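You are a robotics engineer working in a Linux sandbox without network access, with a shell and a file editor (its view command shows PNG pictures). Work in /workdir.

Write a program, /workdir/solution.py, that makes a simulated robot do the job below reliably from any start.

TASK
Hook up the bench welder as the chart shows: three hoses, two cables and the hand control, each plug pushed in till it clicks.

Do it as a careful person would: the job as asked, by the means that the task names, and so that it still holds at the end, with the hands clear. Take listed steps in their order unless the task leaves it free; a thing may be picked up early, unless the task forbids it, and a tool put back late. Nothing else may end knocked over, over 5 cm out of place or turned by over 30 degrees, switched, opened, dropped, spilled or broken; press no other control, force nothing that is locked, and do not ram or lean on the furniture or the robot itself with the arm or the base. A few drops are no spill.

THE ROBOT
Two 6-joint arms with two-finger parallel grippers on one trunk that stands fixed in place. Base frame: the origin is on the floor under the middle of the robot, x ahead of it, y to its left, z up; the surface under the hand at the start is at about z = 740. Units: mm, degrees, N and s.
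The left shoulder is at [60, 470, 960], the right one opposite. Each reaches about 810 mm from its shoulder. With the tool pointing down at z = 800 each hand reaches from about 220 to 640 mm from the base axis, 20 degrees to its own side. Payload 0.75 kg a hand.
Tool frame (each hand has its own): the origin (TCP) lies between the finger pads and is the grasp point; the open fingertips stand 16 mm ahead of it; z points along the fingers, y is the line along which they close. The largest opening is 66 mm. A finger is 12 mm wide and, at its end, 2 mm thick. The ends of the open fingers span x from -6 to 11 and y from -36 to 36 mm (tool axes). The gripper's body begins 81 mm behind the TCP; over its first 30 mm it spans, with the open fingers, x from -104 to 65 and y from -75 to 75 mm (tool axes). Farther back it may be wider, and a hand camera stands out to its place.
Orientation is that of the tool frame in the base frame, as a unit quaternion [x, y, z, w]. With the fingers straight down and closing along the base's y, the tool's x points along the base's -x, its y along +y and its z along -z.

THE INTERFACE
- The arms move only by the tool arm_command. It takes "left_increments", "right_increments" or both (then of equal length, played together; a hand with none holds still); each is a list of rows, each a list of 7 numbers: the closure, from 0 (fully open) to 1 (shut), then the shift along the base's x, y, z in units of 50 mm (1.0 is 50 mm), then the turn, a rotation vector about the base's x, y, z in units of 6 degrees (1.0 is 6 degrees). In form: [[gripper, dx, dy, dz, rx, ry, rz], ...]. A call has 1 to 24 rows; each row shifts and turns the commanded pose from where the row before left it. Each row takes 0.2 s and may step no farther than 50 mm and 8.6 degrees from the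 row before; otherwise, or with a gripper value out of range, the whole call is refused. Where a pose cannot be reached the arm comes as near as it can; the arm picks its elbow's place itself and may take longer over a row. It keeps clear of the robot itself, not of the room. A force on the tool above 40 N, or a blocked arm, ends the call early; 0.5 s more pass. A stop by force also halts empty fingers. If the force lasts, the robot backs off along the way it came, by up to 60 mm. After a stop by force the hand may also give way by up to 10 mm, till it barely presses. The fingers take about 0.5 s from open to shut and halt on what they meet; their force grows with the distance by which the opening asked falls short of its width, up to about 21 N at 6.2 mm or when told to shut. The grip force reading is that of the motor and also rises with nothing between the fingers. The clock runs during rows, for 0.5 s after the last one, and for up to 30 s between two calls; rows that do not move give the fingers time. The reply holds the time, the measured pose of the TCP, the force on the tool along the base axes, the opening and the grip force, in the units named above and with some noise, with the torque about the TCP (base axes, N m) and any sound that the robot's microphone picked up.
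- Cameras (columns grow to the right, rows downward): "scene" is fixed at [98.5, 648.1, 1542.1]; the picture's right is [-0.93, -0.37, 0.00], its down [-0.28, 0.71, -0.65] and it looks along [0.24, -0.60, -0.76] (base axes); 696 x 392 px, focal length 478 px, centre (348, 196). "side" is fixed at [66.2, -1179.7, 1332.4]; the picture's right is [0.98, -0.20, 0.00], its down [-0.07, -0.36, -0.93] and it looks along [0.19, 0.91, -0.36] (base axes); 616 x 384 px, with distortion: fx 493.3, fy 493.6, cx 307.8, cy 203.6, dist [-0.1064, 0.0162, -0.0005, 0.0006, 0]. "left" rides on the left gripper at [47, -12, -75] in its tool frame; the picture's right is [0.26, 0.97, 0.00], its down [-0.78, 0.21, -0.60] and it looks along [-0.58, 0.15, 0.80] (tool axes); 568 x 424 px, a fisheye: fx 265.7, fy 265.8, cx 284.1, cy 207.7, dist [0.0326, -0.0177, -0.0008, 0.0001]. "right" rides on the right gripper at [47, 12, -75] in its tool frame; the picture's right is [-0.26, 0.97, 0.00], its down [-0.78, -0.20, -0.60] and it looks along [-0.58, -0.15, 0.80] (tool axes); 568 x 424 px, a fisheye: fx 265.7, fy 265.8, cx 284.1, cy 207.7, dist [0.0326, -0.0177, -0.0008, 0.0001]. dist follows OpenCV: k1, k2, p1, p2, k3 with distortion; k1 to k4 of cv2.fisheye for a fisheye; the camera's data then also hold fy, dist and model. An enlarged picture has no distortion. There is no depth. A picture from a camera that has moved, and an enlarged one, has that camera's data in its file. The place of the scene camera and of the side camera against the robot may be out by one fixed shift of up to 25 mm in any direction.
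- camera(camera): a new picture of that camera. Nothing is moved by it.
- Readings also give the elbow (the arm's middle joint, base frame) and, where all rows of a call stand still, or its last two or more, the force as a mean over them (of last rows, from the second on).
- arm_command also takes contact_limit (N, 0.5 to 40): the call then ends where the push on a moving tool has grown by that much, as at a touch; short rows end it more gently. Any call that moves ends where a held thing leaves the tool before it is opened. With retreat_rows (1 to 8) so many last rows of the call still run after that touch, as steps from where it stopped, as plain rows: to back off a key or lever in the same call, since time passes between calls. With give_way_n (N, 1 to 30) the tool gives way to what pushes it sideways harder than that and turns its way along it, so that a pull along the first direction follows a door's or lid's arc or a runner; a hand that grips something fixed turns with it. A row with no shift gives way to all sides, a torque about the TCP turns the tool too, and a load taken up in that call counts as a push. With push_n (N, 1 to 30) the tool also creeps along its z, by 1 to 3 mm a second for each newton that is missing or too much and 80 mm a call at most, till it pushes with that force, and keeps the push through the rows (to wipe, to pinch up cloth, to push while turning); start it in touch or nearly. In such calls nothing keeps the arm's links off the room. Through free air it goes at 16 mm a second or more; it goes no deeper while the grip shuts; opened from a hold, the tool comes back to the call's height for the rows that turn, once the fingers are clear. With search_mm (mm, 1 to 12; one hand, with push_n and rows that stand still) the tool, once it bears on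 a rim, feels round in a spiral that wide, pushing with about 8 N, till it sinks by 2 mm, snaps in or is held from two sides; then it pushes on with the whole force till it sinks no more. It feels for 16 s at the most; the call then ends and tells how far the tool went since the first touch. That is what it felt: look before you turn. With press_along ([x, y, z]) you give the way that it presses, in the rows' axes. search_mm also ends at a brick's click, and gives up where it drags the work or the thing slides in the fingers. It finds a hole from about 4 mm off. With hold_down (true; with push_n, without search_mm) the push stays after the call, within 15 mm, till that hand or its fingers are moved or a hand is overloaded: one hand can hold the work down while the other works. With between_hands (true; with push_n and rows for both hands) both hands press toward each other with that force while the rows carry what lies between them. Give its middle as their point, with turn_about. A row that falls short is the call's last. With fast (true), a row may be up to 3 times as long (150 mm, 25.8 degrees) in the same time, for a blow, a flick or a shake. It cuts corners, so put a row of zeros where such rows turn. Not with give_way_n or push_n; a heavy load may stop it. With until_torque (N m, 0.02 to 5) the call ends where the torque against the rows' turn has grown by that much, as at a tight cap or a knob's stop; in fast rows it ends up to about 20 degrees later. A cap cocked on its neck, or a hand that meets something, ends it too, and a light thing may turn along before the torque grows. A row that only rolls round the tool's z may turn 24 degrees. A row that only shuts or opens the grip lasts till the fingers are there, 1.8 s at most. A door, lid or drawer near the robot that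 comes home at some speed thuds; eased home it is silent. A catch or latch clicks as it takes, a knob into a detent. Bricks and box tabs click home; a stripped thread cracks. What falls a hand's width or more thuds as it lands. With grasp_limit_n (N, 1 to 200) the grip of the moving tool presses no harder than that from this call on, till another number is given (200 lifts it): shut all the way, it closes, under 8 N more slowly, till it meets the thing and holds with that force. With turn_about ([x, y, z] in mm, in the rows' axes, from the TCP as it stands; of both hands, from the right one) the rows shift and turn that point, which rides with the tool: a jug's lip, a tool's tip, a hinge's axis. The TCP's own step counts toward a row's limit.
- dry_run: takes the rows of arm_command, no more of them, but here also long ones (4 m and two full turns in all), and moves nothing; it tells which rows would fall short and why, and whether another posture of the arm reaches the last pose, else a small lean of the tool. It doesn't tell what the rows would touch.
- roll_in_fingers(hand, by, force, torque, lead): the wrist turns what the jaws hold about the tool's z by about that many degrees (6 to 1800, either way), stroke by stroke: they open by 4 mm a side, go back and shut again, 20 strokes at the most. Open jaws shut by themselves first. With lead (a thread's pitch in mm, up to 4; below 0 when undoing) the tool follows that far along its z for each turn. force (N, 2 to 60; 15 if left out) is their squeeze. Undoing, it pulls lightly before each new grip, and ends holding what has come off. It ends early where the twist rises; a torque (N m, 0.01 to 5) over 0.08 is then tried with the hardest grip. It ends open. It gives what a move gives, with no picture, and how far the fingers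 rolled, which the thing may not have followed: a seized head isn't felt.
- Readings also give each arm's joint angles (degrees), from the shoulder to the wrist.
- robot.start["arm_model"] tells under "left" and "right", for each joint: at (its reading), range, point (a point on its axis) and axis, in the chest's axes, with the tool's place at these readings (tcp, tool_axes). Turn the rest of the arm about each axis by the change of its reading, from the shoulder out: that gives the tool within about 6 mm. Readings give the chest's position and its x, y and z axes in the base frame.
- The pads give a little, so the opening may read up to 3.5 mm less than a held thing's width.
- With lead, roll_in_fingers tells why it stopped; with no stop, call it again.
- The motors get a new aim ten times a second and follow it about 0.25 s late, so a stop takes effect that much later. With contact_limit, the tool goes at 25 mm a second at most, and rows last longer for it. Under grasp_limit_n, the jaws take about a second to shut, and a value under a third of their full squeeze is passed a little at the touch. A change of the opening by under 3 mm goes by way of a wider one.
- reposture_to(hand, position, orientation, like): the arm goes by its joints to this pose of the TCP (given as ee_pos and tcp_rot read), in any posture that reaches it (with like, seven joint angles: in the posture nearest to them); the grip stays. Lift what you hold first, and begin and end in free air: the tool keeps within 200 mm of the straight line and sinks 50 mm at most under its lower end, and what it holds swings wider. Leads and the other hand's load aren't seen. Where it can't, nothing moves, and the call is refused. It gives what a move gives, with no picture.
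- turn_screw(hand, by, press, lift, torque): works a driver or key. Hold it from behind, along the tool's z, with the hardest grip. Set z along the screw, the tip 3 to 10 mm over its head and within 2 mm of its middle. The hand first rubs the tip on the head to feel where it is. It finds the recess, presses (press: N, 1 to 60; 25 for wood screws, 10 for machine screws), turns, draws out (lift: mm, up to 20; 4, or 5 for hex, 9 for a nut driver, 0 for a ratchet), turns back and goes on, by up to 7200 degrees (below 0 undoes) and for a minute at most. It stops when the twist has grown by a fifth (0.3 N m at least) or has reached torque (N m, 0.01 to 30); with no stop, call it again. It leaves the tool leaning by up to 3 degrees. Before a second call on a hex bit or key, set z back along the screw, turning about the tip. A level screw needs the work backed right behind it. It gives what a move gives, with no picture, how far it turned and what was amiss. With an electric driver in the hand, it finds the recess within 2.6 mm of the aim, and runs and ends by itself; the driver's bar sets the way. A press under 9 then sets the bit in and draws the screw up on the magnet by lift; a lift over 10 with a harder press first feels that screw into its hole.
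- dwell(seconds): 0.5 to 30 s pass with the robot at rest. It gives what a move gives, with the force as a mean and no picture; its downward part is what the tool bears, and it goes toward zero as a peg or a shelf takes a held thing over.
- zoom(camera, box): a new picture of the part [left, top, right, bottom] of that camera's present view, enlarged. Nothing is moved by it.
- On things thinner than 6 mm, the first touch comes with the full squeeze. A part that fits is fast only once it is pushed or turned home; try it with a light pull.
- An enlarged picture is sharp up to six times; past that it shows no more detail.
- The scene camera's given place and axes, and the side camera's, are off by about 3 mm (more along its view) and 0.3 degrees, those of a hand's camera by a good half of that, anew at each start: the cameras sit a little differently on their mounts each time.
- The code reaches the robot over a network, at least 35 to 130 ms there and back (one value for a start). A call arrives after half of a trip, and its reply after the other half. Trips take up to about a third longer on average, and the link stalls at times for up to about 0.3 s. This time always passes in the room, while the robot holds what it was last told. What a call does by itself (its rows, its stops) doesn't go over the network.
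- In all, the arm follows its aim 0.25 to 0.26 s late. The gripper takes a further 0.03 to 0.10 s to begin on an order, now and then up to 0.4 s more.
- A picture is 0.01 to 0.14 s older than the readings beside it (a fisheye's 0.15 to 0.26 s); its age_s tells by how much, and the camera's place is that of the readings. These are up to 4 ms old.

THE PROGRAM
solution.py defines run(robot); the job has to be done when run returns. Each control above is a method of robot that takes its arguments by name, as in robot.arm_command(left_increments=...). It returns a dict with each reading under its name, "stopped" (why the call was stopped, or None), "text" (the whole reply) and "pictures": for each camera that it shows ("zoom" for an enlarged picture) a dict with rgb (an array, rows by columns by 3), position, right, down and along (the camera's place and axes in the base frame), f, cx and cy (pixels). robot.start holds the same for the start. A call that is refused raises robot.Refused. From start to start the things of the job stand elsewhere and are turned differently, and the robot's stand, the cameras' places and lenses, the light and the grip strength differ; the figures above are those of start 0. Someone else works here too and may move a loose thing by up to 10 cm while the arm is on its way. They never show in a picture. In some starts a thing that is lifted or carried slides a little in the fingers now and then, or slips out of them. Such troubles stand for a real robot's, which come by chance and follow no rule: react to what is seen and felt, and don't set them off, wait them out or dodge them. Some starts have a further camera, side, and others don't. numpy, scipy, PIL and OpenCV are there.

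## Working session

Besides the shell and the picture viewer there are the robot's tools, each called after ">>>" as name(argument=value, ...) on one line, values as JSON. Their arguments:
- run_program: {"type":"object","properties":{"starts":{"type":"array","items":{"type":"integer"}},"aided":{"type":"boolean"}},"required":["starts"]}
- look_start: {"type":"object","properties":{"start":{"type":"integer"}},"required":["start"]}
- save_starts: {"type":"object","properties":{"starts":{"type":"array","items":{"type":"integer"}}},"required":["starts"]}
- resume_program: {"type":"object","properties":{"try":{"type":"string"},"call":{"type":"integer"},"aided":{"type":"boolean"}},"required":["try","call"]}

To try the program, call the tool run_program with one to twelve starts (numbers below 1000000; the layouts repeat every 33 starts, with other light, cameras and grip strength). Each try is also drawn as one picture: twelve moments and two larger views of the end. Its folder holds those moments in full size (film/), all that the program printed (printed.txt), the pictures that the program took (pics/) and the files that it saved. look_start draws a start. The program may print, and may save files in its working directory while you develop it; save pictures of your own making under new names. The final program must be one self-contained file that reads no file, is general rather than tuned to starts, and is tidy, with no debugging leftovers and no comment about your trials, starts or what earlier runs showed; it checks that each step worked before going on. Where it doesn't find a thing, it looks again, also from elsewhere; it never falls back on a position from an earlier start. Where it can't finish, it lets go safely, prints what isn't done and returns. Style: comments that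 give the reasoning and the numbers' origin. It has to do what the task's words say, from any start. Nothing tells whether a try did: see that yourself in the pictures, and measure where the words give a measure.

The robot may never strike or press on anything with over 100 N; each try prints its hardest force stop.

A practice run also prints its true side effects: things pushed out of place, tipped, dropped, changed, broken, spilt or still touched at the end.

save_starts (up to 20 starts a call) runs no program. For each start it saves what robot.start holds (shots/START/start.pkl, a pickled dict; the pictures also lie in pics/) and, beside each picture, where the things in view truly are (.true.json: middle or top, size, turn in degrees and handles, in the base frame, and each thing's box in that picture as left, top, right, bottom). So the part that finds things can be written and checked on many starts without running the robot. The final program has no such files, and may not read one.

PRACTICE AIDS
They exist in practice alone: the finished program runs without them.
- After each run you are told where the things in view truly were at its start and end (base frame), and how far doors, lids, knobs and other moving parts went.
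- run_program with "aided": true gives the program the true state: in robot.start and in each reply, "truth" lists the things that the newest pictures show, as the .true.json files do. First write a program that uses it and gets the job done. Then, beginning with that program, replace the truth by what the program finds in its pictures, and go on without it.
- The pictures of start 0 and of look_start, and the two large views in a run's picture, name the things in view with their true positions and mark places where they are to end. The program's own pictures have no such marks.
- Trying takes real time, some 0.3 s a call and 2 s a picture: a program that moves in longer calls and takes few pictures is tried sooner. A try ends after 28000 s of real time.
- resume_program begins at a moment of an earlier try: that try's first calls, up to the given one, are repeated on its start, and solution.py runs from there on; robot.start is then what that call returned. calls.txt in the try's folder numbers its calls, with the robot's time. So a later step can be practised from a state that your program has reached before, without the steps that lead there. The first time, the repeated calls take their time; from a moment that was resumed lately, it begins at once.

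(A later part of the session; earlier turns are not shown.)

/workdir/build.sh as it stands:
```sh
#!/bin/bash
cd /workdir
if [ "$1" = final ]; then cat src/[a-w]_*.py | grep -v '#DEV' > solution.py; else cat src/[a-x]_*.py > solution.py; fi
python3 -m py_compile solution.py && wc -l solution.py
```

```bash
cd /workdir && cat src/a_kin.py src/f_plug.py src/g_find.py
```

```text
"""Hooks up the bench welder as its chart shows: three hoses, two cables and the hand control.

1. Both hand cameras look along the four units.  The sockets' rings tell where these stand, and also by how much
   the arms' readings are out.
2. Each plug is found on the table by its colour and outline, and gripped from above and behind.
3. In front of its socket, plug and ring are measured in one picture.  The pin is set into the hole and pushed
   till the microphone hears the latch click.
4. Each socket is looked at after that, and all again at the end.  A plug that is not in is tried anew.

Lengths are in mm, angles in degrees and forces in N; places are in the base frame unless it says otherwise.
"""
import copy
import itertools

import cv2
import numpy as np
from scipy.spatial.transform import Rotation

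# ---------------------------------------------------------------------------
# Kinematics.  The lengths and ranges are those of the robot's arm_model.
# ---------------------------------------------------------------------------
HANDS = ('left', 'right')
SENSE = {'left': -1.0, 'right': 1.0}      # the arms' roll joints turn in mirrored senses
SHOULDER = {'left': np.array([60.0, 470.0, 960.0]), 'right': np.array([60.0, -470.0, 960.0])}
UPPER_ARM = np.array([59.5, 0.0, 300.0])
FOREARM = 300.0
WRIST_TO_TCP = 199.7
WRIST_RADIUS = 60.0       # twice its housing's, for the forearm that slants away from it
JOINT_LOW = np.array([-175.0, -104.0, 2.0, -175.0, -105.0, -175.0])
JOINT_HIGH = np.array([175.0, 70.0, 178.0, 175.0, 126.0, 175.0])
FOLDED = 170.0            # with the elbow bent some 3 degrees more, the hand meets its own shoulder
STAND = 282.0, 815.0      # with the TCP nearer and lower than this, the hand's camera meets the robot's stand
UP = np.array([0.0, 0.0, 1.0])
TCP = np.zeros(3)         # as a point of the tool


def rot_x(deg):
    c, s = np.cos(np.radians(deg)), np.sin(np.radians(deg))
    return np.array([[1, 0, 0], [0, c, -s], [0, s, c]])


def rot_y(deg):
    c, s = np.cos(np.radians(deg)), np.sin(np.radians(deg))
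    return np.array([[c, 0, s], [0, 1, 0], [-s, 0, c]])


def rot_z(deg):
    c, s = np.cos(np.radians(deg)), np.sin(np.radians(deg))
    return np.array([[c, -s, 0], [s, c, 0], [0, 0, 1]])


def turn(rotvec_deg):
    return cv2.Rodrigues(np.radians(np.asarray(rotvec_deg, float)))[0]


def turn_between(r_from, r_to):
    return Rotation.from_matrix(r_to @ r_from.T).as_rotvec(degrees=True)


def unit(v):
    return v / np.linalg.norm(v, axis=-1, keepdims=True)


def heading(yaw):
    return rot_z(yaw)[:, 0]


def yaw_of(v):
    return np.degrees(np.arctan2(v[1], v[0]))


def tool_axes(yaw, pitch, roll=0.0):
    """Fingers down, then leaned forward by pitch, rolled about the heading, turned by yaw.

    The hand camera then rides on the near side and looks ahead past the fingers."""
    return rot_z(yaw) @ rot_x(roll) @ rot_y(-pitch) @ np.diag([-1.0, 1.0, -1.0])


def forward(hand, q):
    """The TCP's place and axes for six joint angles."""
    s = SENSE[hand]
    r = rot_z(s * q[0]) @ rot_y(q[1])
    p = SHOULDER[hand] + r @ UPPER_ARM
    r = r @ rot_y(q[2])
    p = p + FOREARM * r[:, 2]
    r = r @ rot_z(s * q[3]) @ rot_y(q[4]) @ rot_z(s * q[5])
    return p + WRIST_TO_TCP * r[:, 2], r


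def place_wrist(hand, wrist):
    """The three big joints that bring the wrist's centre to a point (nan out of reach)."""
    w = wrist - SHOULDER[hand]
    out, span = np.hypot(w[0], w[1]), np.linalg.norm(w)
    upper = np.linalg.norm(UPPER_ARM)
    crank = np.degrees(np.arctan2(UPPER_ARM[0], UPPER_ARM[2]))
    if not abs(upper - FOREARM) < span < upper + FOREARM:
        return np.full(3, np.nan)
    elbow = np.degrees(np.arccos((span ** 2 - upper ** 2 - FOREARM ** 2) / (2 * upper * FOREARM)))
    lift = np.degrees(np.arccos((span ** 2 + upper ** 2 - FOREARM ** 2) / (2 * upper * span)))
    return np.array([SENSE[hand] * yaw_of(w), np.degrees(np.arctan2(out, w[2])) - lift - crank, elbow + crank])


def inverse(hand, p, r, bend=-1.0):
    """Joint angles for a pose.  bend is the sign of the wrist's pitch joint: -1 (hand bent up
    from the forearm) covers all the work at the bench within the joints' ranges."""
    s = SENSE[hand]
    big = place_wrist(hand, p - WRIST_TO_TCP * r[:, 2])
    m = (rot_z(s * big[0]) @ rot_y(big[1] + big[2])).T @ r
    wrist = np.degrees([s * np.arctan2(bend * m[1, 2], bend * m[0, 2]), bend * np.arccos(np.clip(m[2, 2], -1, 1)),
                        s * np.arctan2(bend * m[2, 1], -bend * m[2, 0])])
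    return np.r_[big, wrist]


def point_slopes(hand, q, point, joints=6):
    """How a point of the tool moves for each degree of each of the first so many joints."""
    p, r = forward(hand, q)
    poses = [forward(hand, q + step) for step in 0.01 * np.eye(6)[:joints]]
    return np.array([(p2 - p + (r2 - r) @ point) / 0.01 for p2, r2 in poses])


def bring_tcp(hand, q, goal):
    """q with its three big joints changed so that the TCP lies at goal."""
    q = np.array(q, float)
    for _ in range(8):
        miss = goal - forward(hand, q)[0]
        if np.linalg.norm(miss) < 0.01:
            break
        q[:3] += np.clip(np.linalg.lstsq(point_slopes(hand, q, TCP, 3).T, miss, rcond=None)[0], -15, 15)
    return q


def joint_margin(q):
    """Degrees to the nearest end of a joint's range (-inf out of reach)."""
    return np.min(np.minimum(q - JOINT_LOW, JOINT_HIGH - q)) if np.isfinite(q).all() else -np.inf


# ---------------------------------------------------------------------------
# A plug is a solid of revolution.  Its pose is the middle of its body's front
# face and the axis towards the pin's tip.
# ---------------------------------------------------------------------------
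class Shape:
    def __init__(self, pin, pin_radius, body, radius, sleeve_radii, lead_radius, sleeve=9.0, bevel=1.5, nose=1.2):
        self.pin, self.pin_radius, self.body, self.radius = pin, pin_radius, body, radius
        end = -body - sleeve
        self.tail = -end                      # from the body's front to where the lead begins
        self.profile = np.array([
            (pin, pin_radius - nose), (pin - nose, pin_radius), (0, pin_radius), (0, radius),
            (bevel - body, radius), (-body, radius - bevel), (-body, sleeve_radii[0]),
            (end, sleeve_radii[1]), (end, lead_radius), (end - 60, lead_radius + 2)])

    def resting_height(self, axis):
        """The height of the body's middle when it lies on the table or, with a dipping axis, stands on its pin."""
        return TABLE + max(self.radius, self.pin_radius - (self.body / 2 + self.pin) * axis[2])

    def outline(self, eye):
        """Points of the edges that show from eye (in the plug's axes, x to the tip), and their tangents."""
        points, tangents = [], []
        for s, r in self.profile[:-2]:
            a = np.linspace(0, 2 * np.pi, int(6 * r) + 8, endpoint=False)
            points.append(np.c_[np.full_like(a, s), r * np.cos(a), r * np.sin(a)])
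            tangents.append(np.c_[0 * a, -np.sin(a), np.cos(a)])
        for k in (1, 3, 6):                   # the flanks of the pin, the body and the sleeve
            (s0, r0), (s1, r1) = self.profile[k:k + 2]
            slope = (r1 - r0) / (s1 - s0)
            grazing = (r0 + slope * (eye[0] - s0)) / np.hypot(eye[1], eye[2])
            t = np.linspace(0.1, 0.9, int((s0 - s1) / 1.5))[:, None]
            for side in (-1, 1) if abs(grazing) < 1 else ():
                a = np.arctan2(eye[2], eye[1]) + side * np.arccos(grazing)
                p0, p1 = (np.array([s, r * np.cos(a), r * np.sin(a)]) for s, r in self.profile[k:k + 2])
                points.append(p0 + t * (p1 - p0))
                tangents.append(np.tile(unit(p1 - p0), (len(t), 1)))
        points, tangents = np.concatenate(points), np.concatenate(tangents)
        ray = points[:, None] + np.linspace(0.6, 70, 90)[:, None] * unit(eye - points)[:, None]
        solid = np.interp(-ray[..., 0], -self.profile[:, 0] + 1e-6 * np.arange(10), self.profile[:, 1], 0, 0)
        seen = (np.hypot(ray[..., 1], ray[..., 2]) > solid - 0.03).all(1)
        seen |= seen.sum() < 10               # from within the lead, a fit must still have points to fail on
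        return points[seen], tangents[seen]


def plug_axes(axis):
    side = unit(np.cross(UP, axis))
    return np.c_[axis, side, np.cross(axis, side)]


def moved(front, axis, change, pivot):
    """The pose after a change (along, sideways, up in mm; yaw, pitch in degrees) about a point of the axis."""
    axes = plug_axes(axis)
    change = np.asarray(change, float)
    new_axis = unit(axis + np.tan(np.radians(change[..., 3:5])) @ axes[:, 1:].T)
    return front + pivot * axis + change[..., :3] @ axes.T - pivot * new_axis, new_axis


def drawn(view, points, front, axis):
    """The pixels of points given in the plug's axes, for one pose or an array of them."""
    side = unit(np.cross(UP, axis))
    axes = np.stack([axis, side, np.cross(axis, side)], -2)
    return view.project(front[..., None, :] + points @ axes)


def normals_of(view, points, tangents, front, axis):
    pixels = drawn(view, points, front, axis)
    along = unit(drawn(view, points + 0.1 * tangents, front, axis) - pixels)
    return pixels, along[:, ::-1] * [1, -1]


def fit_plug(view, shape, front, axis, spread):
    """The pose near the given one whose outline the picture's edges bear out best.

    spread is the doubt about each of the five changes of `moved`.
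    Returns the pose and the share of the outline that has an edge."""
    pivot = -shape.body / 2
    scale = view.f / np.linalg.norm(front + pivot * axis - view.place)       # pixels per mm
    spread = np.asarray(spread, float)
    change = np.zeros(5)

    def outline():
        pose = moved(front, axis, change, pivot)
        points, tangents = shape.outline((view.place - pose[0]) @ plug_axes(pose[1]))
        pixels, normals = normals_of(view, points, tangents, *pose)
        keep = view.shows(pixels)
        keep |= keep.sum() < 10
        return points[keep], pixels[keep], normals[keep]

    # First a scatter of poses that narrows round the best, on edges that get sharper with it.
    for share in (1.0, 0.5, 0.3, 0.15):
        points, _, normals = outline()
        guesses = change + share * spread * SCATTER
        blur = float(np.clip(round(0.3 * share * scale * spread[:3].max()), 1, 6))
        contrast = view.contrast(drawn(view, points, *moved(front, axis, guesses, pivot)), normals, blur)
        change = guesses[np.argmax(np.minimum(contrast, 0.3).mean(1) - 0.001 * ((guesses / spread) ** 2).sum(1))]
    # Then least squares on the nearest edges.  A dozen facets stand in for each circle: 0.1 mm of scatter.
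    noise = 0.4 + 0.1 * scale
    for reach in noise * np.array([5, 4, 3, 2.5, 2.5]):
        points, pixels, normals = outline()
        gaps, strength = seek_edges(view, pixels, normals, reach, 1.0)
        steps = drawn(view, points, *moved(front, axis, change + 0.01 * np.eye(5), pivot))
        slopes = ((steps - pixels) * normals).sum(-1).T / 0.01
        step = np.zeros(5)
        for _ in range(4):
            # Neighbouring points err alike, so each counts for a quarter.
            weight = 0.25 * np.minimum(strength / 0.12, 1) ** 2 / (noise ** 2 + (gaps - slopes @ step) ** 2)
            step = np.linalg.solve(slopes.T * weight @ slopes + np.diag(spread ** -2.0),
                                   slopes.T * weight @ gaps - change / spread ** 2)
        change = change + step
    support = np.mean((strength > 0.05) & (np.abs(gaps - slopes @ step) < 1.3 * noise))
    return (*moved(front, axis, change, pivot), support)


def fit_lying(view, shape, front, axis, enough):
    """fit_plug for a plug on the table.  Seen from behind, its flanks fit at many places along it, and it may
    rest on another lead: so the fit begins anew, shifted or tipped, till its support is enough."""
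    doubt, fits = [3, 2, 2.5, 3.5, 2.5], []
    for along, tilt in ((0, 0), (-6, 0), (6, 0), (-3, -9), (-3, 9)):
        start = moved(front, axis, [along, 0, abs(tilt) / 3, 0, tilt], -shape.body / 2)
        fits.append(fit_plug(view, shape, *start, doubt))
        new_front, new_axis, _ = fits[-1]
        # A fit that has sunk into the table by more than the cameras' error is slid back along the line of sight.
        middle = new_front - shape.body / 2 * new_axis
        sunk, sight = shape.resting_height(new_axis) - middle[2], view.place - middle
        if sunk > 2.5:
            fits.append(fit_plug(view, shape, new_front + sunk / sight[2] * sight, new_axis, doubt))
        if max(fit[2] for fit in fits) > enough:
            break
    return max(fits, key=lambda fit: fit[2])


# ---------------------------------------------------------------------------
# Finding plugs on the table.  A tint is (red over green, blue over green,
# brightness), in logarithms and against the table's, which takes out the light.
# ---------------------------------------------------------------------------
TINTS = {'red': (0.9, 0.15, -0.1), 'blue': (-0.46, 0.74, 0.0), 'green': (-0.68, -0.26, -0.1),
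         'yellow': (0.1, -0.86, 0.15), 'black': (-0.07, 0.2, -0.55), 'grey': (-0.11, 0.23, 0.25),
         'brass': (0.11, -0.44, -0.1)}
# The plugs' sizes as close pictures give them; the body's radius is the mean one of its twelve facets.
WATER_PLUG = Shape(pin=16, pin_radius=3.5, body=32, radius=7.87, sleeve_radii=(4.8, 4.1), lead_radius=3.0)
CABLE_PLUG = Shape(pin=18, pin_radius=4.5, body=42, radius=10.82, sleeve_radii=(6.6, 4.3), lead_radius=3.5)
SHAPES = {'red': WATER_PLUG, 'blue': WATER_PLUG, 'black': CABLE_PLUG, 'yellow': CABLE_PLUG,
          'green': Shape(pin=16, pin_radius=2.75, body=30, radius=7.37, sleeve_radii=(4.5, 4.0), lead_radius=3.0),
          'grey': Shape(pin=12, pin_radius=5.5, body=30, radius=8.85, sleeve_radii=(5.4, 3.6), lead_radius=2.5)}


def tints_of(view):
    red, green, blue = np.moveaxis(np.log(view.smooth + 14.0), -1, 0)
    tints = np.dstack([red - green, blue - green, (red + green + blue) / 3])
    tints[..., :2] -= np.median(tints[:len(tints) // 2, :, :2], (0, 1))     # the upper half is mostly table
    bare = np.float32(np.linalg.norm(tints[..., :2], axis=-1) < 0.08) + 1e-4
    # The hand shades the table unevenly, so brightness is taken against the bare table close by.
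    tints[..., 2] -= cv2.GaussianBlur(bare * tints[..., 2], (0, 0), 25) / cv2.GaussianBlur(bare, (0, 0), 25)
    return tints


def likeness(view, colour):
    """How like a colour each pixel is, from 0 to 1."""
    if view.tints is None:
        view.tints = tints_of(view)
    tint = np.array(TINTS[colour])
    width = 0.02 + 0.36 * np.linalg.norm(tint[:2])
    widths = (width, width, 0.35 if colour in ('black', 'grey') else 0.7)
    return np.float32(np.exp(-0.5 * (((view.tints - tint) / widths) ** 2).sum(-1))) * (view.covered == 0)


def patches_of(view, colour, height, step):
    """The points of a level grid at which a picture shows a colour."""
    grid = np.mgrid[-350:350:step, -350:350:step].reshape(2, -1).T + view.place[:2]
    points = np.c_[grid, np.full(len(grid), height)]
    pixels = view.project(points)
    return points[view.shows(pixels, 8) & (sample(likeness(view, colour), pixels) > 0.4)]


def find_plugs(view, colour, allowed, dip=0.0):
    """The poses (front, axis) and scores of the plugs of a colour that lie where allowed(points) holds.

    With a dip (degrees) they stand on their pin's tip, as when another lead holds theirs up."""
    shape = SHAPES[colour]
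    body, pin, sleeve = (likeness(view, c) for c in (colour, 'grey' if colour == 'grey' else 'brass', 'black'))
    half = shape.body / 2
    middles = patches_of(view, colour, shape.resting_height(rot_y(dip)[:, 0]), 2.5)
    middles = middles[allowed(middles)][:, None]
    if not len(middles):
        return []
    axes, scores = [(rot_z(yaw) @ rot_y(dip))[:, 0] for yaw in np.arange(-180, 180, 7.5)], []
    for axis in axes:
        ray = unit(middles - view.place)
        across = unit(np.cross(axis, ray))
        # The body's ends hide so much of the pin or the sleeve beyond them.
        lean = ray @ axis / np.linalg.norm(np.cross(axis, ray), axis=-1)

        def mean(image, alongs, sides, shift=0.0):
            s, t = (a.reshape(-1, 1) for a in np.meshgrid(alongs, sides))
            points = middles + (s + np.reshape(shift, (-1, 1, 1))) * axis + t * across
            return sample(image, view.project(points)).mean(1)

        # The colour on the body and not beside it; the pin ahead, narrower than the body; the sleeve behind.
        hidden = np.clip(shape.radius * lean, 0, shape.pin - 1)
        scores.append(mean(body, np.linspace(-0.6, 0.9, 5) * half, np.array([-0.65, 0.65]) * shape.radius)
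                      - mean(body, np.linspace(-0.8, 0.8, 4) * half, np.array([-1.4, 1.4]) * shape.radius)
                      + 0.4 * mean(pin, half + shape.pin * np.array([0.4, 0.6]), [0], 0.5 * hidden)
                      - 0.4 * mean(body, [half + 3], np.array([-0.9, 0.9]) * shape.radius, 0.5 * hidden)
                      + 0.3 * mean(sleeve, [-half - 3, -half - 6], [-2, 2]))
    scores, found = np.array(scores), []
    while scores.max() > (0.62 if dip else 0.75):       # a dipping plug hides its pin, and so scores less
        k, i = np.unravel_index(scores.argmax(), scores.shape)
        found.append((middles[i, 0] + half * axes[k], axes[k], scores[k, i]))
        scores[:, np.linalg.norm(middles - middles[i], axis=-1)[:, 0] < shape.body] = 0
    return found


def plugs_in(view, colour, allowed, dips=(0, 13, 26)):
    """The plugs that a picture shows by both their colours and their outline: (front, axis, merit).

    The merit is positive where the two together leave no doubt."""
    shape, finds = SHAPES[colour], []
    for dip in dips:
        for front, axis, score in find_plugs(view, colour, allowed, dip)[:4]:
            if any(merit > 0.15 and np.linalg.norm(known - front) < shape.body for known, _, merit in finds):
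                continue
            needed = max(0.4, 1.5 - score) + (0.12 if dip else 0)
            front, axis, support = fit_lying(view, shape, front, axis, min(needed, 0.6))
            # Any blot may pass for a plug seen end on.  So a doubtful one must show its lead, 12 degrees aslant.
            aslant = np.linalg.norm(np.cross(axis, unit(front - view.place))) > 0.21
            pixels = view.project(front - np.outer([0, shape.tail + 5, shape.tail + 10, shape.tail + 15], axis))
            has_lead = view.shows(pixels).all() and sample(likeness(view, colour), pixels[1:]).mean() > 0.35
            dev_plug(view, shape, front, axis, support)  #DEV
            trace('   plug', colour, dip, front, yaw_of(axis), np.degrees(axis[2]), 'score', score, 'support', support, 'merit %.2f' % (support - needed), 'lead' * int(has_lead), 'aslant' * int(aslant))  #DEV
            if (support > needed and not dip) or (support > 0.45 and aslant and has_lead):
                finds.append((front, axis, support - needed))
    return distinct(finds, shape)


def distinct(finds, shape):
    """The best find of each plug, by merit."""
    kept = []
    for find in sorted(finds, key=lambda find: -find[2]):
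        if all(np.linalg.norm(find[0] - known[0]) > shape.body + 5 for known in kept):
            kept.append(find)
    return kept


def crossings(view, top, under):
    """The points of the table where a lead of one colour lies over a lead of another:
    there the upper colour shows, and the lower one on both sides of it."""
    points = patches_of(view, top, TABLE + 7, 1.5)
    if not len(points):
        return points
    # The leads are 7 mm thick at most, so 8 to 14 mm to either side lies beyond the upper one.
    steps = np.array([[reach * heading(yaw) for reach in (8, 11, 14)] for yaw in range(0, 180, 10)])
    lower = likeness(view, under)
    sides = [sample(lower, view.project(points[:, None, None] + side * steps)).mean(-1) for side in (1, -1)]
    return points[np.minimum(*sides).max(1) > 0.45]


def lies_on(view, top, shape, front, axis):
    """Whether a lead of the colour top lies on a plug's tail: it shows where the plug's own lead should begin."""
    pixels = view.project(front - np.outer(shape.tail + np.arange(2, 9, 2), axis) + 3 * UP)
    return np.mean(sample(likeness(view, top), pixels) * view.shows(pixels)) > 0.4


def on_lead(points, front, axis):
    """Whether more than a few stray points lie in a cone round the first 180 mm of a plug's lead."""
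    back, aside, _ = ((front - points) @ plug_axes(axis)).T
    return np.sum((back < 180) & (np.abs(aside) < 8 + 0.3 * back)) > 4


def clutter(views, own, points):
    """How likely it is that a lead of another colour than own lies at each point; a little where no picture tells."""
    found = np.full(points.shape[:-1], -1.0)
    for view in views:
        others, pixels = np.max([likeness(view, c) for c in SHAPES if c != own], 0), view.project(points)
        found = np.maximum(found, np.where(view.shows(pixels), sample(others, pixels) > 0.4, -1))
    return np.where(found < 0, 0.015, found)


def free_side(view, colour, place, yaw, reach):
    """Where a neighbour lies within 11 mm of one flank of a plug, and nothing within reach on the other:
    the way to that free side.  Else zero.  place is the TCP's for the grip, whose fingertips land just ahead of it."""
    tips = place * [1, 1, 0] + (TABLE + 5) * UP + np.outer(range(-3, 10, 2), heading(yaw))
    steps = np.outer(np.arange(SHAPES[colour].radius + 2, reach), heading(yaw + 90))[:, None]
    taken = {side: clutter([view], colour, tips + side * steps) for side in (1, -1)}
    return heading(yaw + 90) * sum(side for side in taken if taken[-side][:10].mean() > 0.2 > 2 * taken[side].mean())
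```

```bash
cd /workdir && ./build.sh final; awk 'length>120' solution.py; grep -nE 'trace|dev_|DEV|open\(|pickle' solution.py; grep -niE 'trial|layout|earlier run|start [0-9]' solution.py; python3 -m pyflakes solution.py 2>&1 | head
```

```text
1642 solution.py
python3.13: No module named pyflakes
```

>>> run_program(starts=[1330,1331,1332,1333,1335,1337,1338,1339,1341,1342,1343,1344])

```text
start 1330: the program ran to its end; ended at 567 s after 378 calls; force stops 0; side effects: none; picture: runs/058_start1330/film.png
truly, at the start (base frame, mm): blue hose middle [336.0, 345.0, 744.0]; blue plug middle [408.0, 418.0, 748.0], turned -84.0 degrees; blue plug middle [422.0, 289.0, 748.0], turned -84.0 degrees; red hose middle [332.0, 346.0, 744.0]; red plug middle [440.0, 480.0, 748.0], turned -86.0 degrees; red plug middle [459.0, 229.0, 748.0], turned -86.0 degrees; green hose middle [395.0, 27.0, 744.0]; green plug middle [459.0, 97.0, 747.0], turned -79.0 degrees; green plug middle [481.0, -14.0, 747.0], turned -79.0 degrees; black cable middle [274.0, 40.0, 744.0]; black plug middle [391.0, 156.0, 751.0], turned -90.0 degrees; black plug middle [393.0, -75.0, 751.0], turned -90.0 degrees; yellow cable middle [334.0, -279.0, 745.0]; yellow plug middle [428.0, -228.0, 751.0], turned -102.0 degrees; yellow plug middle [400.0, -363.0, 751.0], turned -102.0 degrees; grey lead middle [307.0, -157.0, 745.0]
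truly, at the end (base frame, mm): blue hose middle [436.0, 330.0, 791.0]; blue plug middle [526.0, 390.0, 795.0], turned -88.0 degrees; blue plug middle [507.0, 265.0, 795.0], turned -90.0 degrees; red hose middle [400.0, 331.0, 771.0]; red plug middle [524.0, 452.0, 795.0], turned -88.0 degrees; red plug middle [507.0, 205.0, 795.0], turned -91.0 degrees; green hose middle [435.0, 26.0, 791.0]; green plug middle [508.0, 85.0, 795.0], turned -90.0 degrees; green plug middle [515.0, -31.0, 795.0], turned -90.0 degrees; black cable middle [391.0, 28.0, 779.0]; black plug middle [503.0, 145.0, 795.0], turned -90.0 degrees; black plug middle [510.0, -89.0, 795.0], turned -90.0 degrees; yellow cable middle [424.0, -271.0, 789.0]; yellow plug middle [511.0, -205.0, 795.0], turned -90.0 degrees; yellow plug middle [502.0, -340.0, 795.0], turned -89.0 degrees; grey lead middle [390.0, -174.0, 768.0]
All eleven plugs have clicked and are still in.

start 1331: the program ran to its end; ended at 603 s after 385 calls; force stops 0; side effects: none; picture: runs/058_start1331/film.png
truly, at the start (base frame, mm): blue hose middle [356.0, 334.0, 744.0]; blue plug middle [433.0, 402.0, 748.0], turned -88.0 degrees; blue plug middle [438.0, 272.0, 748.0], turned -88.0 degrees; red hose middle [319.0, 332.0, 744.0]; red plug middle [440.0, 454.0, 748.0], turned -91.0 degrees; red plug middle [434.0, 202.0, 748.0], turned -91.0 degrees; green hose middle [329.0, 48.0, 744.0]; green plug middle [411.0, 96.0, 747.0], turned -96.0 degrees; green plug middle [400.0, -16.0, 747.0], turned -96.0 degrees; black cable middle [272.0, 43.0, 744.0]; black plug middle [394.0, 154.0, 751.0], turned -92.0 degrees; black plug middle [385.0, -77.0, 751.0], turned -92.0 degrees; yellow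 cable middle [288.0, -308.0, 747.0]; yellow plug middle [326.0, -231.0, 751.0], turned -72.0 degrees; yellow plug middle [375.0, -358.0, 751.0], turned -68.0 degrees; grey lead middle [298.0, -157.0, 745.0]
truly, at the end (base frame, mm): blue hose middle [419.0, 322.0, 791.0]; blue plug middle [495.0, 384.0, 795.0], turned -88.0 degrees; blue plug middle [506.0, 265.0, 795.0], turned -90.0 degrees; red hose middle [382.0, 323.0, 772.0]; red plug middle [492.0, 446.0, 795.0], turned -87.0 degrees; red plug middle [507.0, 205.0, 795.0], turned -91.0 degrees; green hose middle [424.0, 30.0, 791.0]; green plug middle [507.0, 85.0, 795.0], turned -90.0 degrees; green plug middle [496.0, -28.0, 795.0], turned -89.0 degrees; black cable middle [381.0, 31.0, 779.0]; black plug middle [504.0, 145.0, 795.0], turned -90.0 degrees; black plug middle [491.0, -87.0, 795.0], turned -89.0 degrees; yellow cable middle [433.0, -264.0, 793.0]; yellow plug middle [492.0, -202.0, 795.0], turned -90.0 degrees; yellow plug middle [503.0, -340.0, 795.0], turned -89.0 degrees; grey lead middle [374.0, -172.0, 768.0]
All eleven plugs have clicked and are still in.

start 1332: the program ran to its end; ended at 678 s after 414 calls; force stops 0; side effects: none; picture: runs/058_start1332/film.png
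truly, at the start (base frame, mm): blue hose middle [290.0, 357.0, 748.0]; blue plug middle [365.0, 423.0, 748.0], turned -87.0 degrees; blue plug middle [376.0, 313.0, 749.0], turned -77.0 degrees; red hose middle [300.0, 369.0, 747.0]; red plug middle [403.0, 497.0, 748.0], turned -92.0 degrees; red plug middle [428.0, 247.0, 748.0], turned -86.0 degrees; green hose middle [338.0, 68.0, 744.0]; green plug middle [403.0, 139.0, 747.0], turned -79.0 degrees; green plug middle [424.0, 28.0, 747.0], turned -79.0 degrees; black cable middle [243.0, 85.0, 744.0]; black plug middle [369.0, 191.0, 751.0], turned -94.0 degrees; black plug middle [351.0, -40.0, 751.0], turned -94.0 degrees; yellow cable middle [258.0, -258.0, 746.0]; yellow plug middle [293.0, -186.0, 751.0], turned -68.0 degrees; yellow plug middle [346.0, -312.0, 751.0], turned -67.0 degrees; grey lead middle [257.0, -111.0, 745.0]
truly, at the end (base frame, mm): blue hose middle [371.0, 381.0, 788.0]; blue plug middle [445.0, 448.0, 795.0], turned -91.0 degrees; blue plug middle [456.0, 315.0, 795.0], turned -90.0 degrees; red hose middle [350.0, 390.0, 789.0]; red plug middle [445.0, 510.0, 795.0], turned -92.0 degrees; red plug middle [457.0, 255.0, 795.0], turned -90.0 degrees; green hose middle [380.0, 79.0, 791.0]; green plug middle [457.0, 135.0, 795.0], turned -90.0 degrees; green plug middle [459.0, 22.0, 795.0], turned -90.0 degrees; black cable middle [336.0, 81.0, 779.0]; black plug middle [452.0, 195.0, 795.0], turned -90.0 degrees; black plug middle [453.0, -36.0, 795.0], turned -90.0 degrees; yellow cable middle [392.0, -206.0, 789.0]; yellow plug middle [453.0, -152.0, 795.0], turned -90.0 degrees; yellow plug middle [452.0, -290.0, 795.0], turned -90.0 degrees; grey lead middle [335.0,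 -125.0, 768.0]
All eleven plugs have clicked and are still in.

start 1333: the program ran to its end; ended at 665 s after 427 calls; force stops 0; side effects: none; picture: runs/058_start1333/film.png
truly, at the start (base frame, mm): blue hose middle [389.0, 258.0, 744.0]; blue plug middle [442.0, 346.0, 748.0], turned -70.0 degrees; blue plug middle [486.0, 224.0, 748.0], turned -70.0 degrees; red hose middle [379.0, 250.0, 744.0]; red plug middle [454.0, 406.0, 748.0], turned -72.0 degrees; red plug middle [530.0, 166.0, 748.0], turned -72.0 degrees; green hose middle [425.0, 79.0, 744.0]; green plug middle [516.0, 107.0, 747.0], turned -109.0 degrees; green plug middle [479.0, 0.0, 747.0], turned -109.0 degrees; black cable middle [333.0, -59.0, 745.0]; black plug middle [431.0, 74.0, 751.0], turned -81.0 degrees; black plug middle [468.0, -154.0, 751.0], turned -81.0 degrees; yellow cable middle [393.0, -351.0, 745.0]; yellow plug middle [468.0, -274.0, 751.0], turned -85.0 degrees; yellow plug middle [481.0, -411.0, 751.0], turned -85.0 degrees; grey lead middle [337.0, -237.0, 745.0]
truly, at the end (base frame, mm): blue hose middle [478.0, 275.0, 792.0]; blue plug middle [560.0, 348.0, 795.0], turned -78.0 degrees; blue plug middle [557.0, 215.0, 795.0], turned -90.0 degrees; red hose middle [435.0, 272.0, 769.0]; red plug middle [545.0, 409.0, 795.0], turned -78.0 degrees; red plug middle [557.0, 155.0, 794.0], turned -90.0 degrees; green hose middle [477.0, -19.0, 790.0]; green plug middle [558.0, 35.0, 795.0], turned -90.0 degrees; green plug middle [551.0, -83.0, 795.0], turned -97.0 degrees; black cable middle [430.0, -15.0, 777.0]; black plug middle [553.0, 95.0, 795.0], turned -91.0 degrees; black plug middle [538.0, -140.0, 794.0], turned -96.0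 degrees; yellow cable middle [458.0, -323.0, 788.0]; yellow plug middle [525.0, -255.0, 795.0], turned -96.0 degrees; yellow plug middle [553.0, -390.0, 795.0], turned -90.0 degrees; grey lead middle [417.0, -229.0, 768.0]
All eleven plugs have clicked and are still in.

start 1335: the program ran to its end; ended at 642 s after 414 calls; force stops 0; side effects: none; picture: runs/058_start1335/film.png
truly, at the start (base frame, mm): blue hose middle [422.0, 401.0, 744.0]; blue plug middle [479.0, 487.0, 748.0], turned -73.0 degrees; blue plug middle [518.0, 363.0, 748.0], turned -73.0 degrees; red hose middle [356.0, 384.0, 744.0]; red plug middle [432.0, 539.0, 748.0], turned -73.0 degrees; red plug middle [507.0, 298.0, 748.0], turned -73.0 degrees; green hose middle [428.0, 167.0, 744.0]; green plug middle [520.0, 193.0, 747.0], turned -110.0 degrees; green plug middle [480.0, 88.0, 747.0], turned -110.0 degrees; black cable middle [341.0, 141.0, 744.0]; black plug middle [466.0, 248.0, 751.0], turned -94.0 degrees; black plug middle [450.0, 18.0, 751.0], turned -94.0 degrees; yellow cable middle [360.0, -114.0, 745.0]; yellow plug middle [460.0, -82.0, 751.0], turned -113.0 degrees; yellow plug middle [407.0, -210.0, 751.0], turned -112.0 degrees; grey lead middle [371.0, -32.0, 745.0]
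truly, at the end (base frame, mm): blue hose middle [469.0, 421.0, 790.0]; blue plug middle [541.0, 491.0, 795.0], turned -80.0 degrees; blue plug middle [558.0, 365.0, 795.0], turned -90.0 degrees; red hose middle [427.0, 418.0, 772.0]; red plug middle [530.0, 552.0, 795.0], turned -80.0 degrees; red plug middle [558.0, 305.0, 795.0], turned -91.0 degrees; green hose middle [484.0, 131.0, 790.0]; green plug middle [559.0, 185.0, 795.0], turned -90.0 degrees; green plug middle [564.0, 69.0, 795.0], turned -99.0 degrees; black cable middle [434.0, 137.0, 777.0]; black plug middle [553.0, 245.0, 795.0], turned -90.0 degrees; black plug middle [550.0, 13.0, 794.0], turned -99.0 degrees; yellow cable middle [463.0, -167.0, 788.0]; yellow plug middle [531.0, -102.0, 795.0], turned -98.0 degrees; yellow plug middle [553.0, -240.0, 795.0], turned -90.0 degrees; grey lead middle [419.0, -50.0, 768.0]
All eleven plugs have clicked and are still in.

start 1337: the program ran to its end; ended at 651 s after 398 calls; force stops 0; side effects: none; picture: runs/058_start1337/film.png
truly, at the start (base frame, mm): blue hose middle [395.0, 338.0, 744.0]; blue plug middle [461.0, 417.0, 748.0], turned -79.0 degrees; blue plug middle [485.0, 290.0, 748.0], turned -79.0 degrees; red hose middle [296.0, 325.0, 744.0]; red plug middle [409.0, 455.0, 748.0], turned -88.0 degrees; red plug middle [419.0, 204.0, 748.0], turned -88.0 degrees; green hose middle [380.0, 34.0, 744.0]; green plug middle [467.0, 75.0, 747.0], turned -101.0 degrees; green plug middle [445.0, -36.0, 747.0], turned -101.0 degrees; black cable middle [303.0, 7.0, 744.0]; black plug middle [400.0, 140.0, 751.0], turned -81.0 degrees; black plug middle [438.0, -88.0, 751.0], turned -81.0 degrees; yellow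 cable middle [371.0, -255.0, 745.0]; yellow plug middle [471.0, -243.0, 751.0], turned -120.0 degrees; yellow plug middle [402.0, -363.0, 751.0], turned -120.0 degrees; grey lead middle [376.0, -154.0, 745.0]
truly, at the end (base frame, mm): blue hose middle [502.0, 328.0, 791.0]; blue plug middle [606.0, 389.0, 795.0], turned -78.0 degrees; blue plug middle [557.0, 265.0, 795.0], turned -90.0 degrees; red hose middle [457.0, 324.0, 771.0]; red plug middle [591.0, 448.0, 795.0], turned -76.0 degrees; red plug middle [557.0, 205.0, 795.0], turned -90.0 degrees; green hose middle [481.0, 28.0, 790.0]; green plug middle [558.0, 85.0, 795.0], turned -90.0 degrees; green plug middle [558.0, -28.0, 795.0], turned -90.0 degrees; black cable middle [437.0, 30.0, 779.0]; black plug middle [553.0, 145.0, 795.0], turned -90.0 degrees; black plug middle [553.0, -86.0, 795.0], turned -90.0 degrees; yellow cable middle [472.0, -261.0, 790.0]; yellow plug middle [553.0, -202.0, 795.0], turned -90.0 degrees; yellow plug middle [553.0, -340.0, 795.0], turned -90.0 degrees; grey lead middle [434.0, -167.0, 767.0]
All eleven plugs have clicked and are still in.

start 1338: the program ran to its end; ended at 632 s after 413 calls; force stops 0; side effects: none; picture: runs/058_start1338/film.png
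truly, at the start (base frame, mm): blue hose middle [364.0, 356.0, 744.0]; blue plug middle [467.0, 363.0, 748.0], turned -126.0 degrees; blue plug middle [391.0, 257.0, 748.0], turned -126.0 degrees; red hose middle [310.0, 299.0, 744.0]; red plug middle [363.0, 463.0, 748.0], turned -65.0 degrees; red plug middle [470.0, 234.0, 748.0], turned -65.0 degrees; green hose middle [313.0, 43.0, 744.0]; green plug middle [396.0, 91.0, 747.0], turned -96.0 degrees; green plug middle [384.0, -21.0, 747.0], turned -96.0 degrees; black cable middle [286.0, 37.0, 744.0]; black plug middle [413.0, 142.0, 751.0], turned -95.0 degrees; black plug middle [393.0, -88.0, 751.0], turned -95.0 degrees; yellow cable middle [288.0, -266.0, 745.0]; yellow plug middle [372.0, -224.0, 751.0], turned -97.0 degrees; yellow plug middle [355.0, -361.0, 751.0], turned -98.0 degrees; grey lead middle [268.0, -205.0, 745.0]
truly, at the end (base frame, mm): blue hose middle [429.0, 330.0, 790.0]; blue plug middle [510.0, 396.0, 795.0], turned -87.0 degrees; blue plug middle [507.0, 265.0, 795.0], turned -90.0 degrees; red hose middle [392.0, 330.0, 771.0]; red plug middle [507.0, 458.0, 795.0], turned -87.0 degrees; red plug middle [507.0, 205.0, 795.0], turned -90.0 degrees; green hose middle [418.0, 35.0, 791.0]; green plug middle [508.0, 85.0, 795.0], turned -90.0 degrees; green plug middle [480.0, -29.0, 795.0], turned -94.0 degrees; black cable middle [371.0, 38.0, 778.0]; black plug middle [503.0, 145.0, 795.0], turned -90.0 degrees; black plug middle [471.0, -87.0, 795.0], turned -93.0 degrees; yellow cable middle [406.0, -260.0, 789.0]; yellow plug middle [464.0, -203.0, 795.0], turned -93.0 degrees; yellow plug middle [503.0, -340.0, 795.0], turned -90.0 degrees; grey lead middle [357.0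, -186.0, 768.0]
All eleven plugs have clicked and are still in.

start 1339: the program ran to its end; ended at 642 s after 402 calls; force stops 0; side effects: none; picture: runs/058_start1339/film.png
truly, at the start (base frame, mm): blue hose middle [390.0, 130.0, 744.0]; blue plug middle [473.0, 193.0, 748.0], turned -90.0 degrees; blue plug middle [467.0, 65.0, 748.0], turned -90.0 degrees; red hose middle [332.0, 221.0, 745.0]; red plug middle [409.0, 370.0, 748.0], turned -74.0 degrees; red plug middle [483.0, 141.0, 748.0], turned -72.0 degrees; green hose middle [326.0, -73.0, 744.0]; green plug middle [405.0, -18.0, 747.0], turned -91.0 degrees; green plug middle [402.0, -131.0, 747.0], turned -91.0 degrees; black cable middle [272.0, -90.0, 744.0]; black plug middle [357.0, 50.0, 751.0], turned -76.0 degrees; black plug middle [414.0, -173.0, 751.0], turned -76.0 degrees; yellow cable middle [353.0, -357.0, 745.0]; yellow plug middle [441.0, -295.0, 751.0], turned -95.0 degrees; yellow plug middle [429.0, -433.0, 751.0], turned -95.0 degrees; grey lead middle [296.0, -264.0, 745.0]
truly, at the end (base frame, mm): blue hose middle [434.0, 237.0, 791.0]; blue plug middle [518.0, 303.0, 795.0], turned -92.0 degrees; blue plug middle [507.0, 165.0, 795.0], turned -90.0 degrees; red hose middle [400.0, 238.0, 774.0]; red plug middle [519.0, 365.0, 795.0], turned -92.0 degrees; red plug middle [507.0, 105.0, 795.0], turned -89.0 degrees; green hose middle [420.0, -70.0, 791.0]; green plug middle [508.0, -15.0, 795.0], turned -90.0 degrees; green plug middle [484.0, -134.0, 795.0], turned -90.0 degrees; black cable middle [375.0, -69.0, 778.0]; black plug middle [502.0, 45.0, 795.0], turned -90.0 degrees; black plug middle [479.0, -192.0, 795.0], turned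 -90.0 degrees; yellow cable middle [409.0, -376.0, 788.0]; yellow plug middle [479.0, -307.0, 795.0], turned -90.0 degrees; yellow plug middle [503.0, -440.0, 795.0], turned -90.0 degrees; grey lead middle [359.0, -276.0, 768.0]
All eleven plugs have clicked and are still in.

start 1341: the program ran to its end; ended at 628 s after 402 calls; force stops 0; side effects: none; picture: runs/058_start1341/film.png
truly, at the start (base frame, mm): blue hose middle [384.0, 346.0, 744.0]; blue plug middle [464.0, 410.0, 748.0], turned -91.0 degrees; blue plug middle [463.0, 280.0, 748.0], turned -91.0 degrees; red hose middle [321.0, 287.0, 744.0]; red plug middle [382.0, 448.0, 748.0], turned -68.0 degrees; red plug middle [478.0, 215.0, 748.0], turned -68.0 degrees; green hose middle [448.0, 55.0, 744.0]; green plug middle [539.0, 84.0, 747.0], turned -108.0 degrees; green plug middle [503.0, -23.0, 747.0], turned -108.0 degrees; black cable middle [333.0, 63.0, 744.0]; black plug middle [470.0, 153.0, 751.0], turned -101.0 degrees; black plug middle [425.0, -74.0, 751.0], turned -101.0 degrees; yellow cable middle [399.0, -280.0, 745.0]; yellow plug middle [492.0, -226.0, 751.0], turned -100.0 degrees; yellow plug middle [468.0, -362.0, 751.0], turned -100.0 degrees; grey lead middle [336.0, -178.0, 745.0]
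truly, at the end (base frame, mm): blue hose middle [477.0, 321.0, 792.0]; blue plug middle [561.0, 386.0, 795.0], turned -80.0 degrees; blue plug middle [557.0, 265.0, 795.0], turned -90.0 degrees; red hose middle [434.0, 316.0, 772.0]; red plug middle [548.0, 446.0, 795.0], turned -79.0 degrees; red plug middle [558.0, 205.0, 795.0], turned -90.0 degrees; green hose middle [479.0, 26.0, 791.0]; green plug middle [558.0, 85.0, 795.0], turned -90.0 degrees; green plug middle [553.0, -37.0, 795.0], turned -92.0 degrees; black cable middle [434.0, 29.0, 779.0]; black plug middle [553.0, 145.0, 795.0], turned -90.0 degrees; black plug middle [546.0, -95.0, 795.0], turned -92.0 degrees; yellow cable middle [464.0, -275.0, 788.0]; yellow plug middle [540.0, -211.0, 795.0], turned -93.0 degrees; yellow plug middle [552.0, -340.0, 795.0], turned -89.0 degrees; grey lead middle [426.0, -184.0, 768.0]
All eleven plugs have clicked and are still in.

start 1342: the program ran to its end; ended at 713 s after 432 calls; force stops 0; side effects: none; picture: runs/058_start1342/film.png
truly, at the start (base frame, mm): blue hose middle [311.0, 319.0, 748.0]; blue plug middle [378.0, 394.0, 748.0], turned -81.0 degrees; blue plug middle [402.0, 279.0, 749.0], turned -74.0 degrees; red hose middle [326.0, 331.0, 746.0]; red plug middle [425.0, 463.0, 748.0], turned -90.0 degrees; red plug middle [459.0, 214.0, 748.0], turned -85.0 degrees; green hose middle [371.0, -20.0, 744.0]; green plug middle [431.0, 55.0, 747.0], turned -75.0 degrees; green plug middle [460.0, -55.0, 747.0], turned -75.0 degrees; black cable middle [259.0, 80.0, 744.0]; black plug middle [407.0, 152.0, 751.0], turned -108.0 degrees; black plug middle [334.0, -67.0, 751.0], turned -108.0 degrees; yellow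 cable middle [315.0, -331.0, 745.0]; yellow plug middle [348.0, -229.0, 751.0], turned -58.0 degrees; yellow plug middle [421.0, -346.0, 751.0], turned -58.0 degrees; grey lead middle [326.0, -139.0, 745.0]
truly, at the end (base frame, mm): blue hose middle [415.0, 321.0, 789.0]; blue plug middle [484.0, 387.0, 795.0], turned -90.0 degrees; blue plug middle [507.0, 265.0, 795.0], turned -90.0 degrees; red hose middle [391.0, 338.0, 790.0]; red plug middle [484.0, 449.0, 795.0], turned -90.0 degrees; red plug middle [507.0, 205.0, 795.0], turned -89.0 degrees; green hose middle [435.0, 31.0, 791.0]; green plug middle [508.0, 85.0, 795.0], turned -90.0 degrees; green plug middle [518.0, -22.0, 795.0], turned -92.0 degrees; black cable middle [389.0, 34.0, 778.0]; black plug middle [503.0, 145.0, 795.0], turned -90.0 degrees; black plug middle [511.0, -80.0, 795.0], turned -92.0 degrees; yellow cable middle [423.0, -265.0, 789.0]; yellow plug middle [505.0, -196.0, 795.0], turned -92.0 degrees; yellow plug middle [503.0, -340.0, 795.0], turned -90.0 degrees; grey lead middle [387.0, -157.0, 768.0]
All eleven plugs have clicked and are still in.

start 1343: the program ran to its end; ended at 638 s after 405 calls; force stops 0; side effects: none; picture: runs/058_start1343/film.png
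truly, at the start (base frame, mm): blue hose middle [363.0, 218.0, 744.0]; blue plug middle [438.0, 288.0, 748.0], turned -86.0 degrees; blue plug middle [447.0, 158.0, 748.0], turned -86.0 degrees; red hose middle [275.0, 251.0, 744.0]; red plug middle [401.0, 369.0, 748.0], turned -94.0 degrees; red plug middle [385.0, 117.0, 748.0], turned -94.0 degrees; green hose middle [336.0, -56.0, 744.0]; green plug middle [419.0, -7.0, 747.0], turned -96.0 degrees; green plug middle [408.0, -119.0, 747.0], turned -96.0 degrees; black cable middle [303.0, -32.0, 744.0]; black plug middle [442.0, 56.0, 751.0], turned -102.0 degrees; black plug middle [393.0, -170.0, 751.0], turned -102.0 degrees; yellow cable middle [336.0, -374.0, 745.0]; yellow plug middle [424.0, -313.0, 751.0], turned -96.0 degrees; yellow plug middle [411.0, -451.0, 751.0], turned -96.0 degrees; grey lead middle [305.0, -249.0, 745.0]
truly, at the end (base frame, mm): blue hose middle [422.0, 224.0, 791.0]; blue plug middle [496.0, 300.0, 795.0], turned -76.0 degrees; blue plug middle [507.0, 165.0, 795.0], turned -90.0 degrees; red hose middle [379.0, 220.0, 771.0]; red plug middle [481.0, 360.0, 795.0], turned -76.0 degrees; red plug middle [507.0, 105.0, 795.0], turned -90.0 degrees; green hose middle [417.0, -62.0, 791.0]; green plug middle [508.0, -15.0, 795.0], turned -90.0 degrees; green plug middle [479.0, -124.0, 795.0], turned -93.0 degrees; black cable middle [370.0, -60.0, 779.0]; black plug middle [503.0, 45.0, 795.0], turned -90.0 degrees; black plug middle [472.0, -181.0, 795.0], turned -94.0 degrees; yellow cable middle [404.0, -371.0, 788.0]; yellow plug middle [464.0, -297.0, 795.0], turned -93.0 degrees; yellow plug middle [503.0, -440.0, 795.0], turned -91.0 degrees; grey lead middle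 [349.0, -260.0, 769.0]
All eleven plugs have clicked and are still in.

start 1344: the program ran to its end; ended at 862 s after 502 calls; force stops 0; side effects: none; picture: runs/058_start1344/film.png
truly, at the start (base frame, mm): blue hose middle [247.0, 229.0, 749.0]; blue plug middle [307.0, 304.0, 748.0], turned -79.0 degrees; blue plug middle [338.0, 213.0, 749.0], turned -58.0 degrees; red hose middle [263.0, 297.0, 744.0]; red plug middle [347.0, 450.0, 748.0], turned -73.0 degrees; red plug middle [408.0, 205.0, 748.0], turned -75.0 degrees; green hose middle [280.0, 88.0, 744.0]; green plug middle [368.0, 128.0, 747.0], turned -101.0 degrees; green plug middle [344.0, 17.0, 747.0], turned -102.0 degrees; black cable middle [288.0, -50.0, 746.0]; black plug middle [400.0, 78.0, 751.0], turned -81.0 degrees; black plug middle [410.0, -148.0, 751.0], turned -80.0 degrees; yellow cable middle [252.0, -316.0, 745.0]; yellow plug middle [310.0, -238.0, 751.0], turned -92.0 degrees; yellow plug middle [306.0, -376.0, 751.0], turned -91.0 degrees; grey lead middle [290.0, -214.0, 745.0]
truly, at the end (base frame, mm): blue hose middle [388.0, 276.0, 792.0]; blue plug middle [479.0, 342.0, 795.0], turned -76.0 degrees; blue plug middle [458.0, 215.0, 795.0], turned -90.0 degrees; red hose middle [343.0, 270.0, 770.0]; red plug middle [462.0, 402.0, 795.0], turned -76.0 degrees; red plug middle [457.0, 155.0, 795.0], turned -90.0 degrees; green hose middle [381.0, -22.0, 786.0]; green plug middle [458.0, 35.0, 794.0], turned -90.0 degrees; green plug middle [458.0, -78.0, 795.0], turned -90.0 degrees; black cable middle [337.0, -21.0, 780.0]; black plug middle [454.0, 95.0, 795.0], turned -90.0 degrees; black plug middle [453.0, -136.0, 795.0],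 turned -90.0 degrees; yellow cable middle [397.0, -330.0, 788.0]; yellow plug middle [453.0, -252.0, 795.0], turned -91.0 degrees; yellow plug middle [452.0, -390.0, 795.0], turned -89.0 degrees; grey lead middle [334.0, -220.0, 769.0]
All eleven plugs have clicked and are still in.
```

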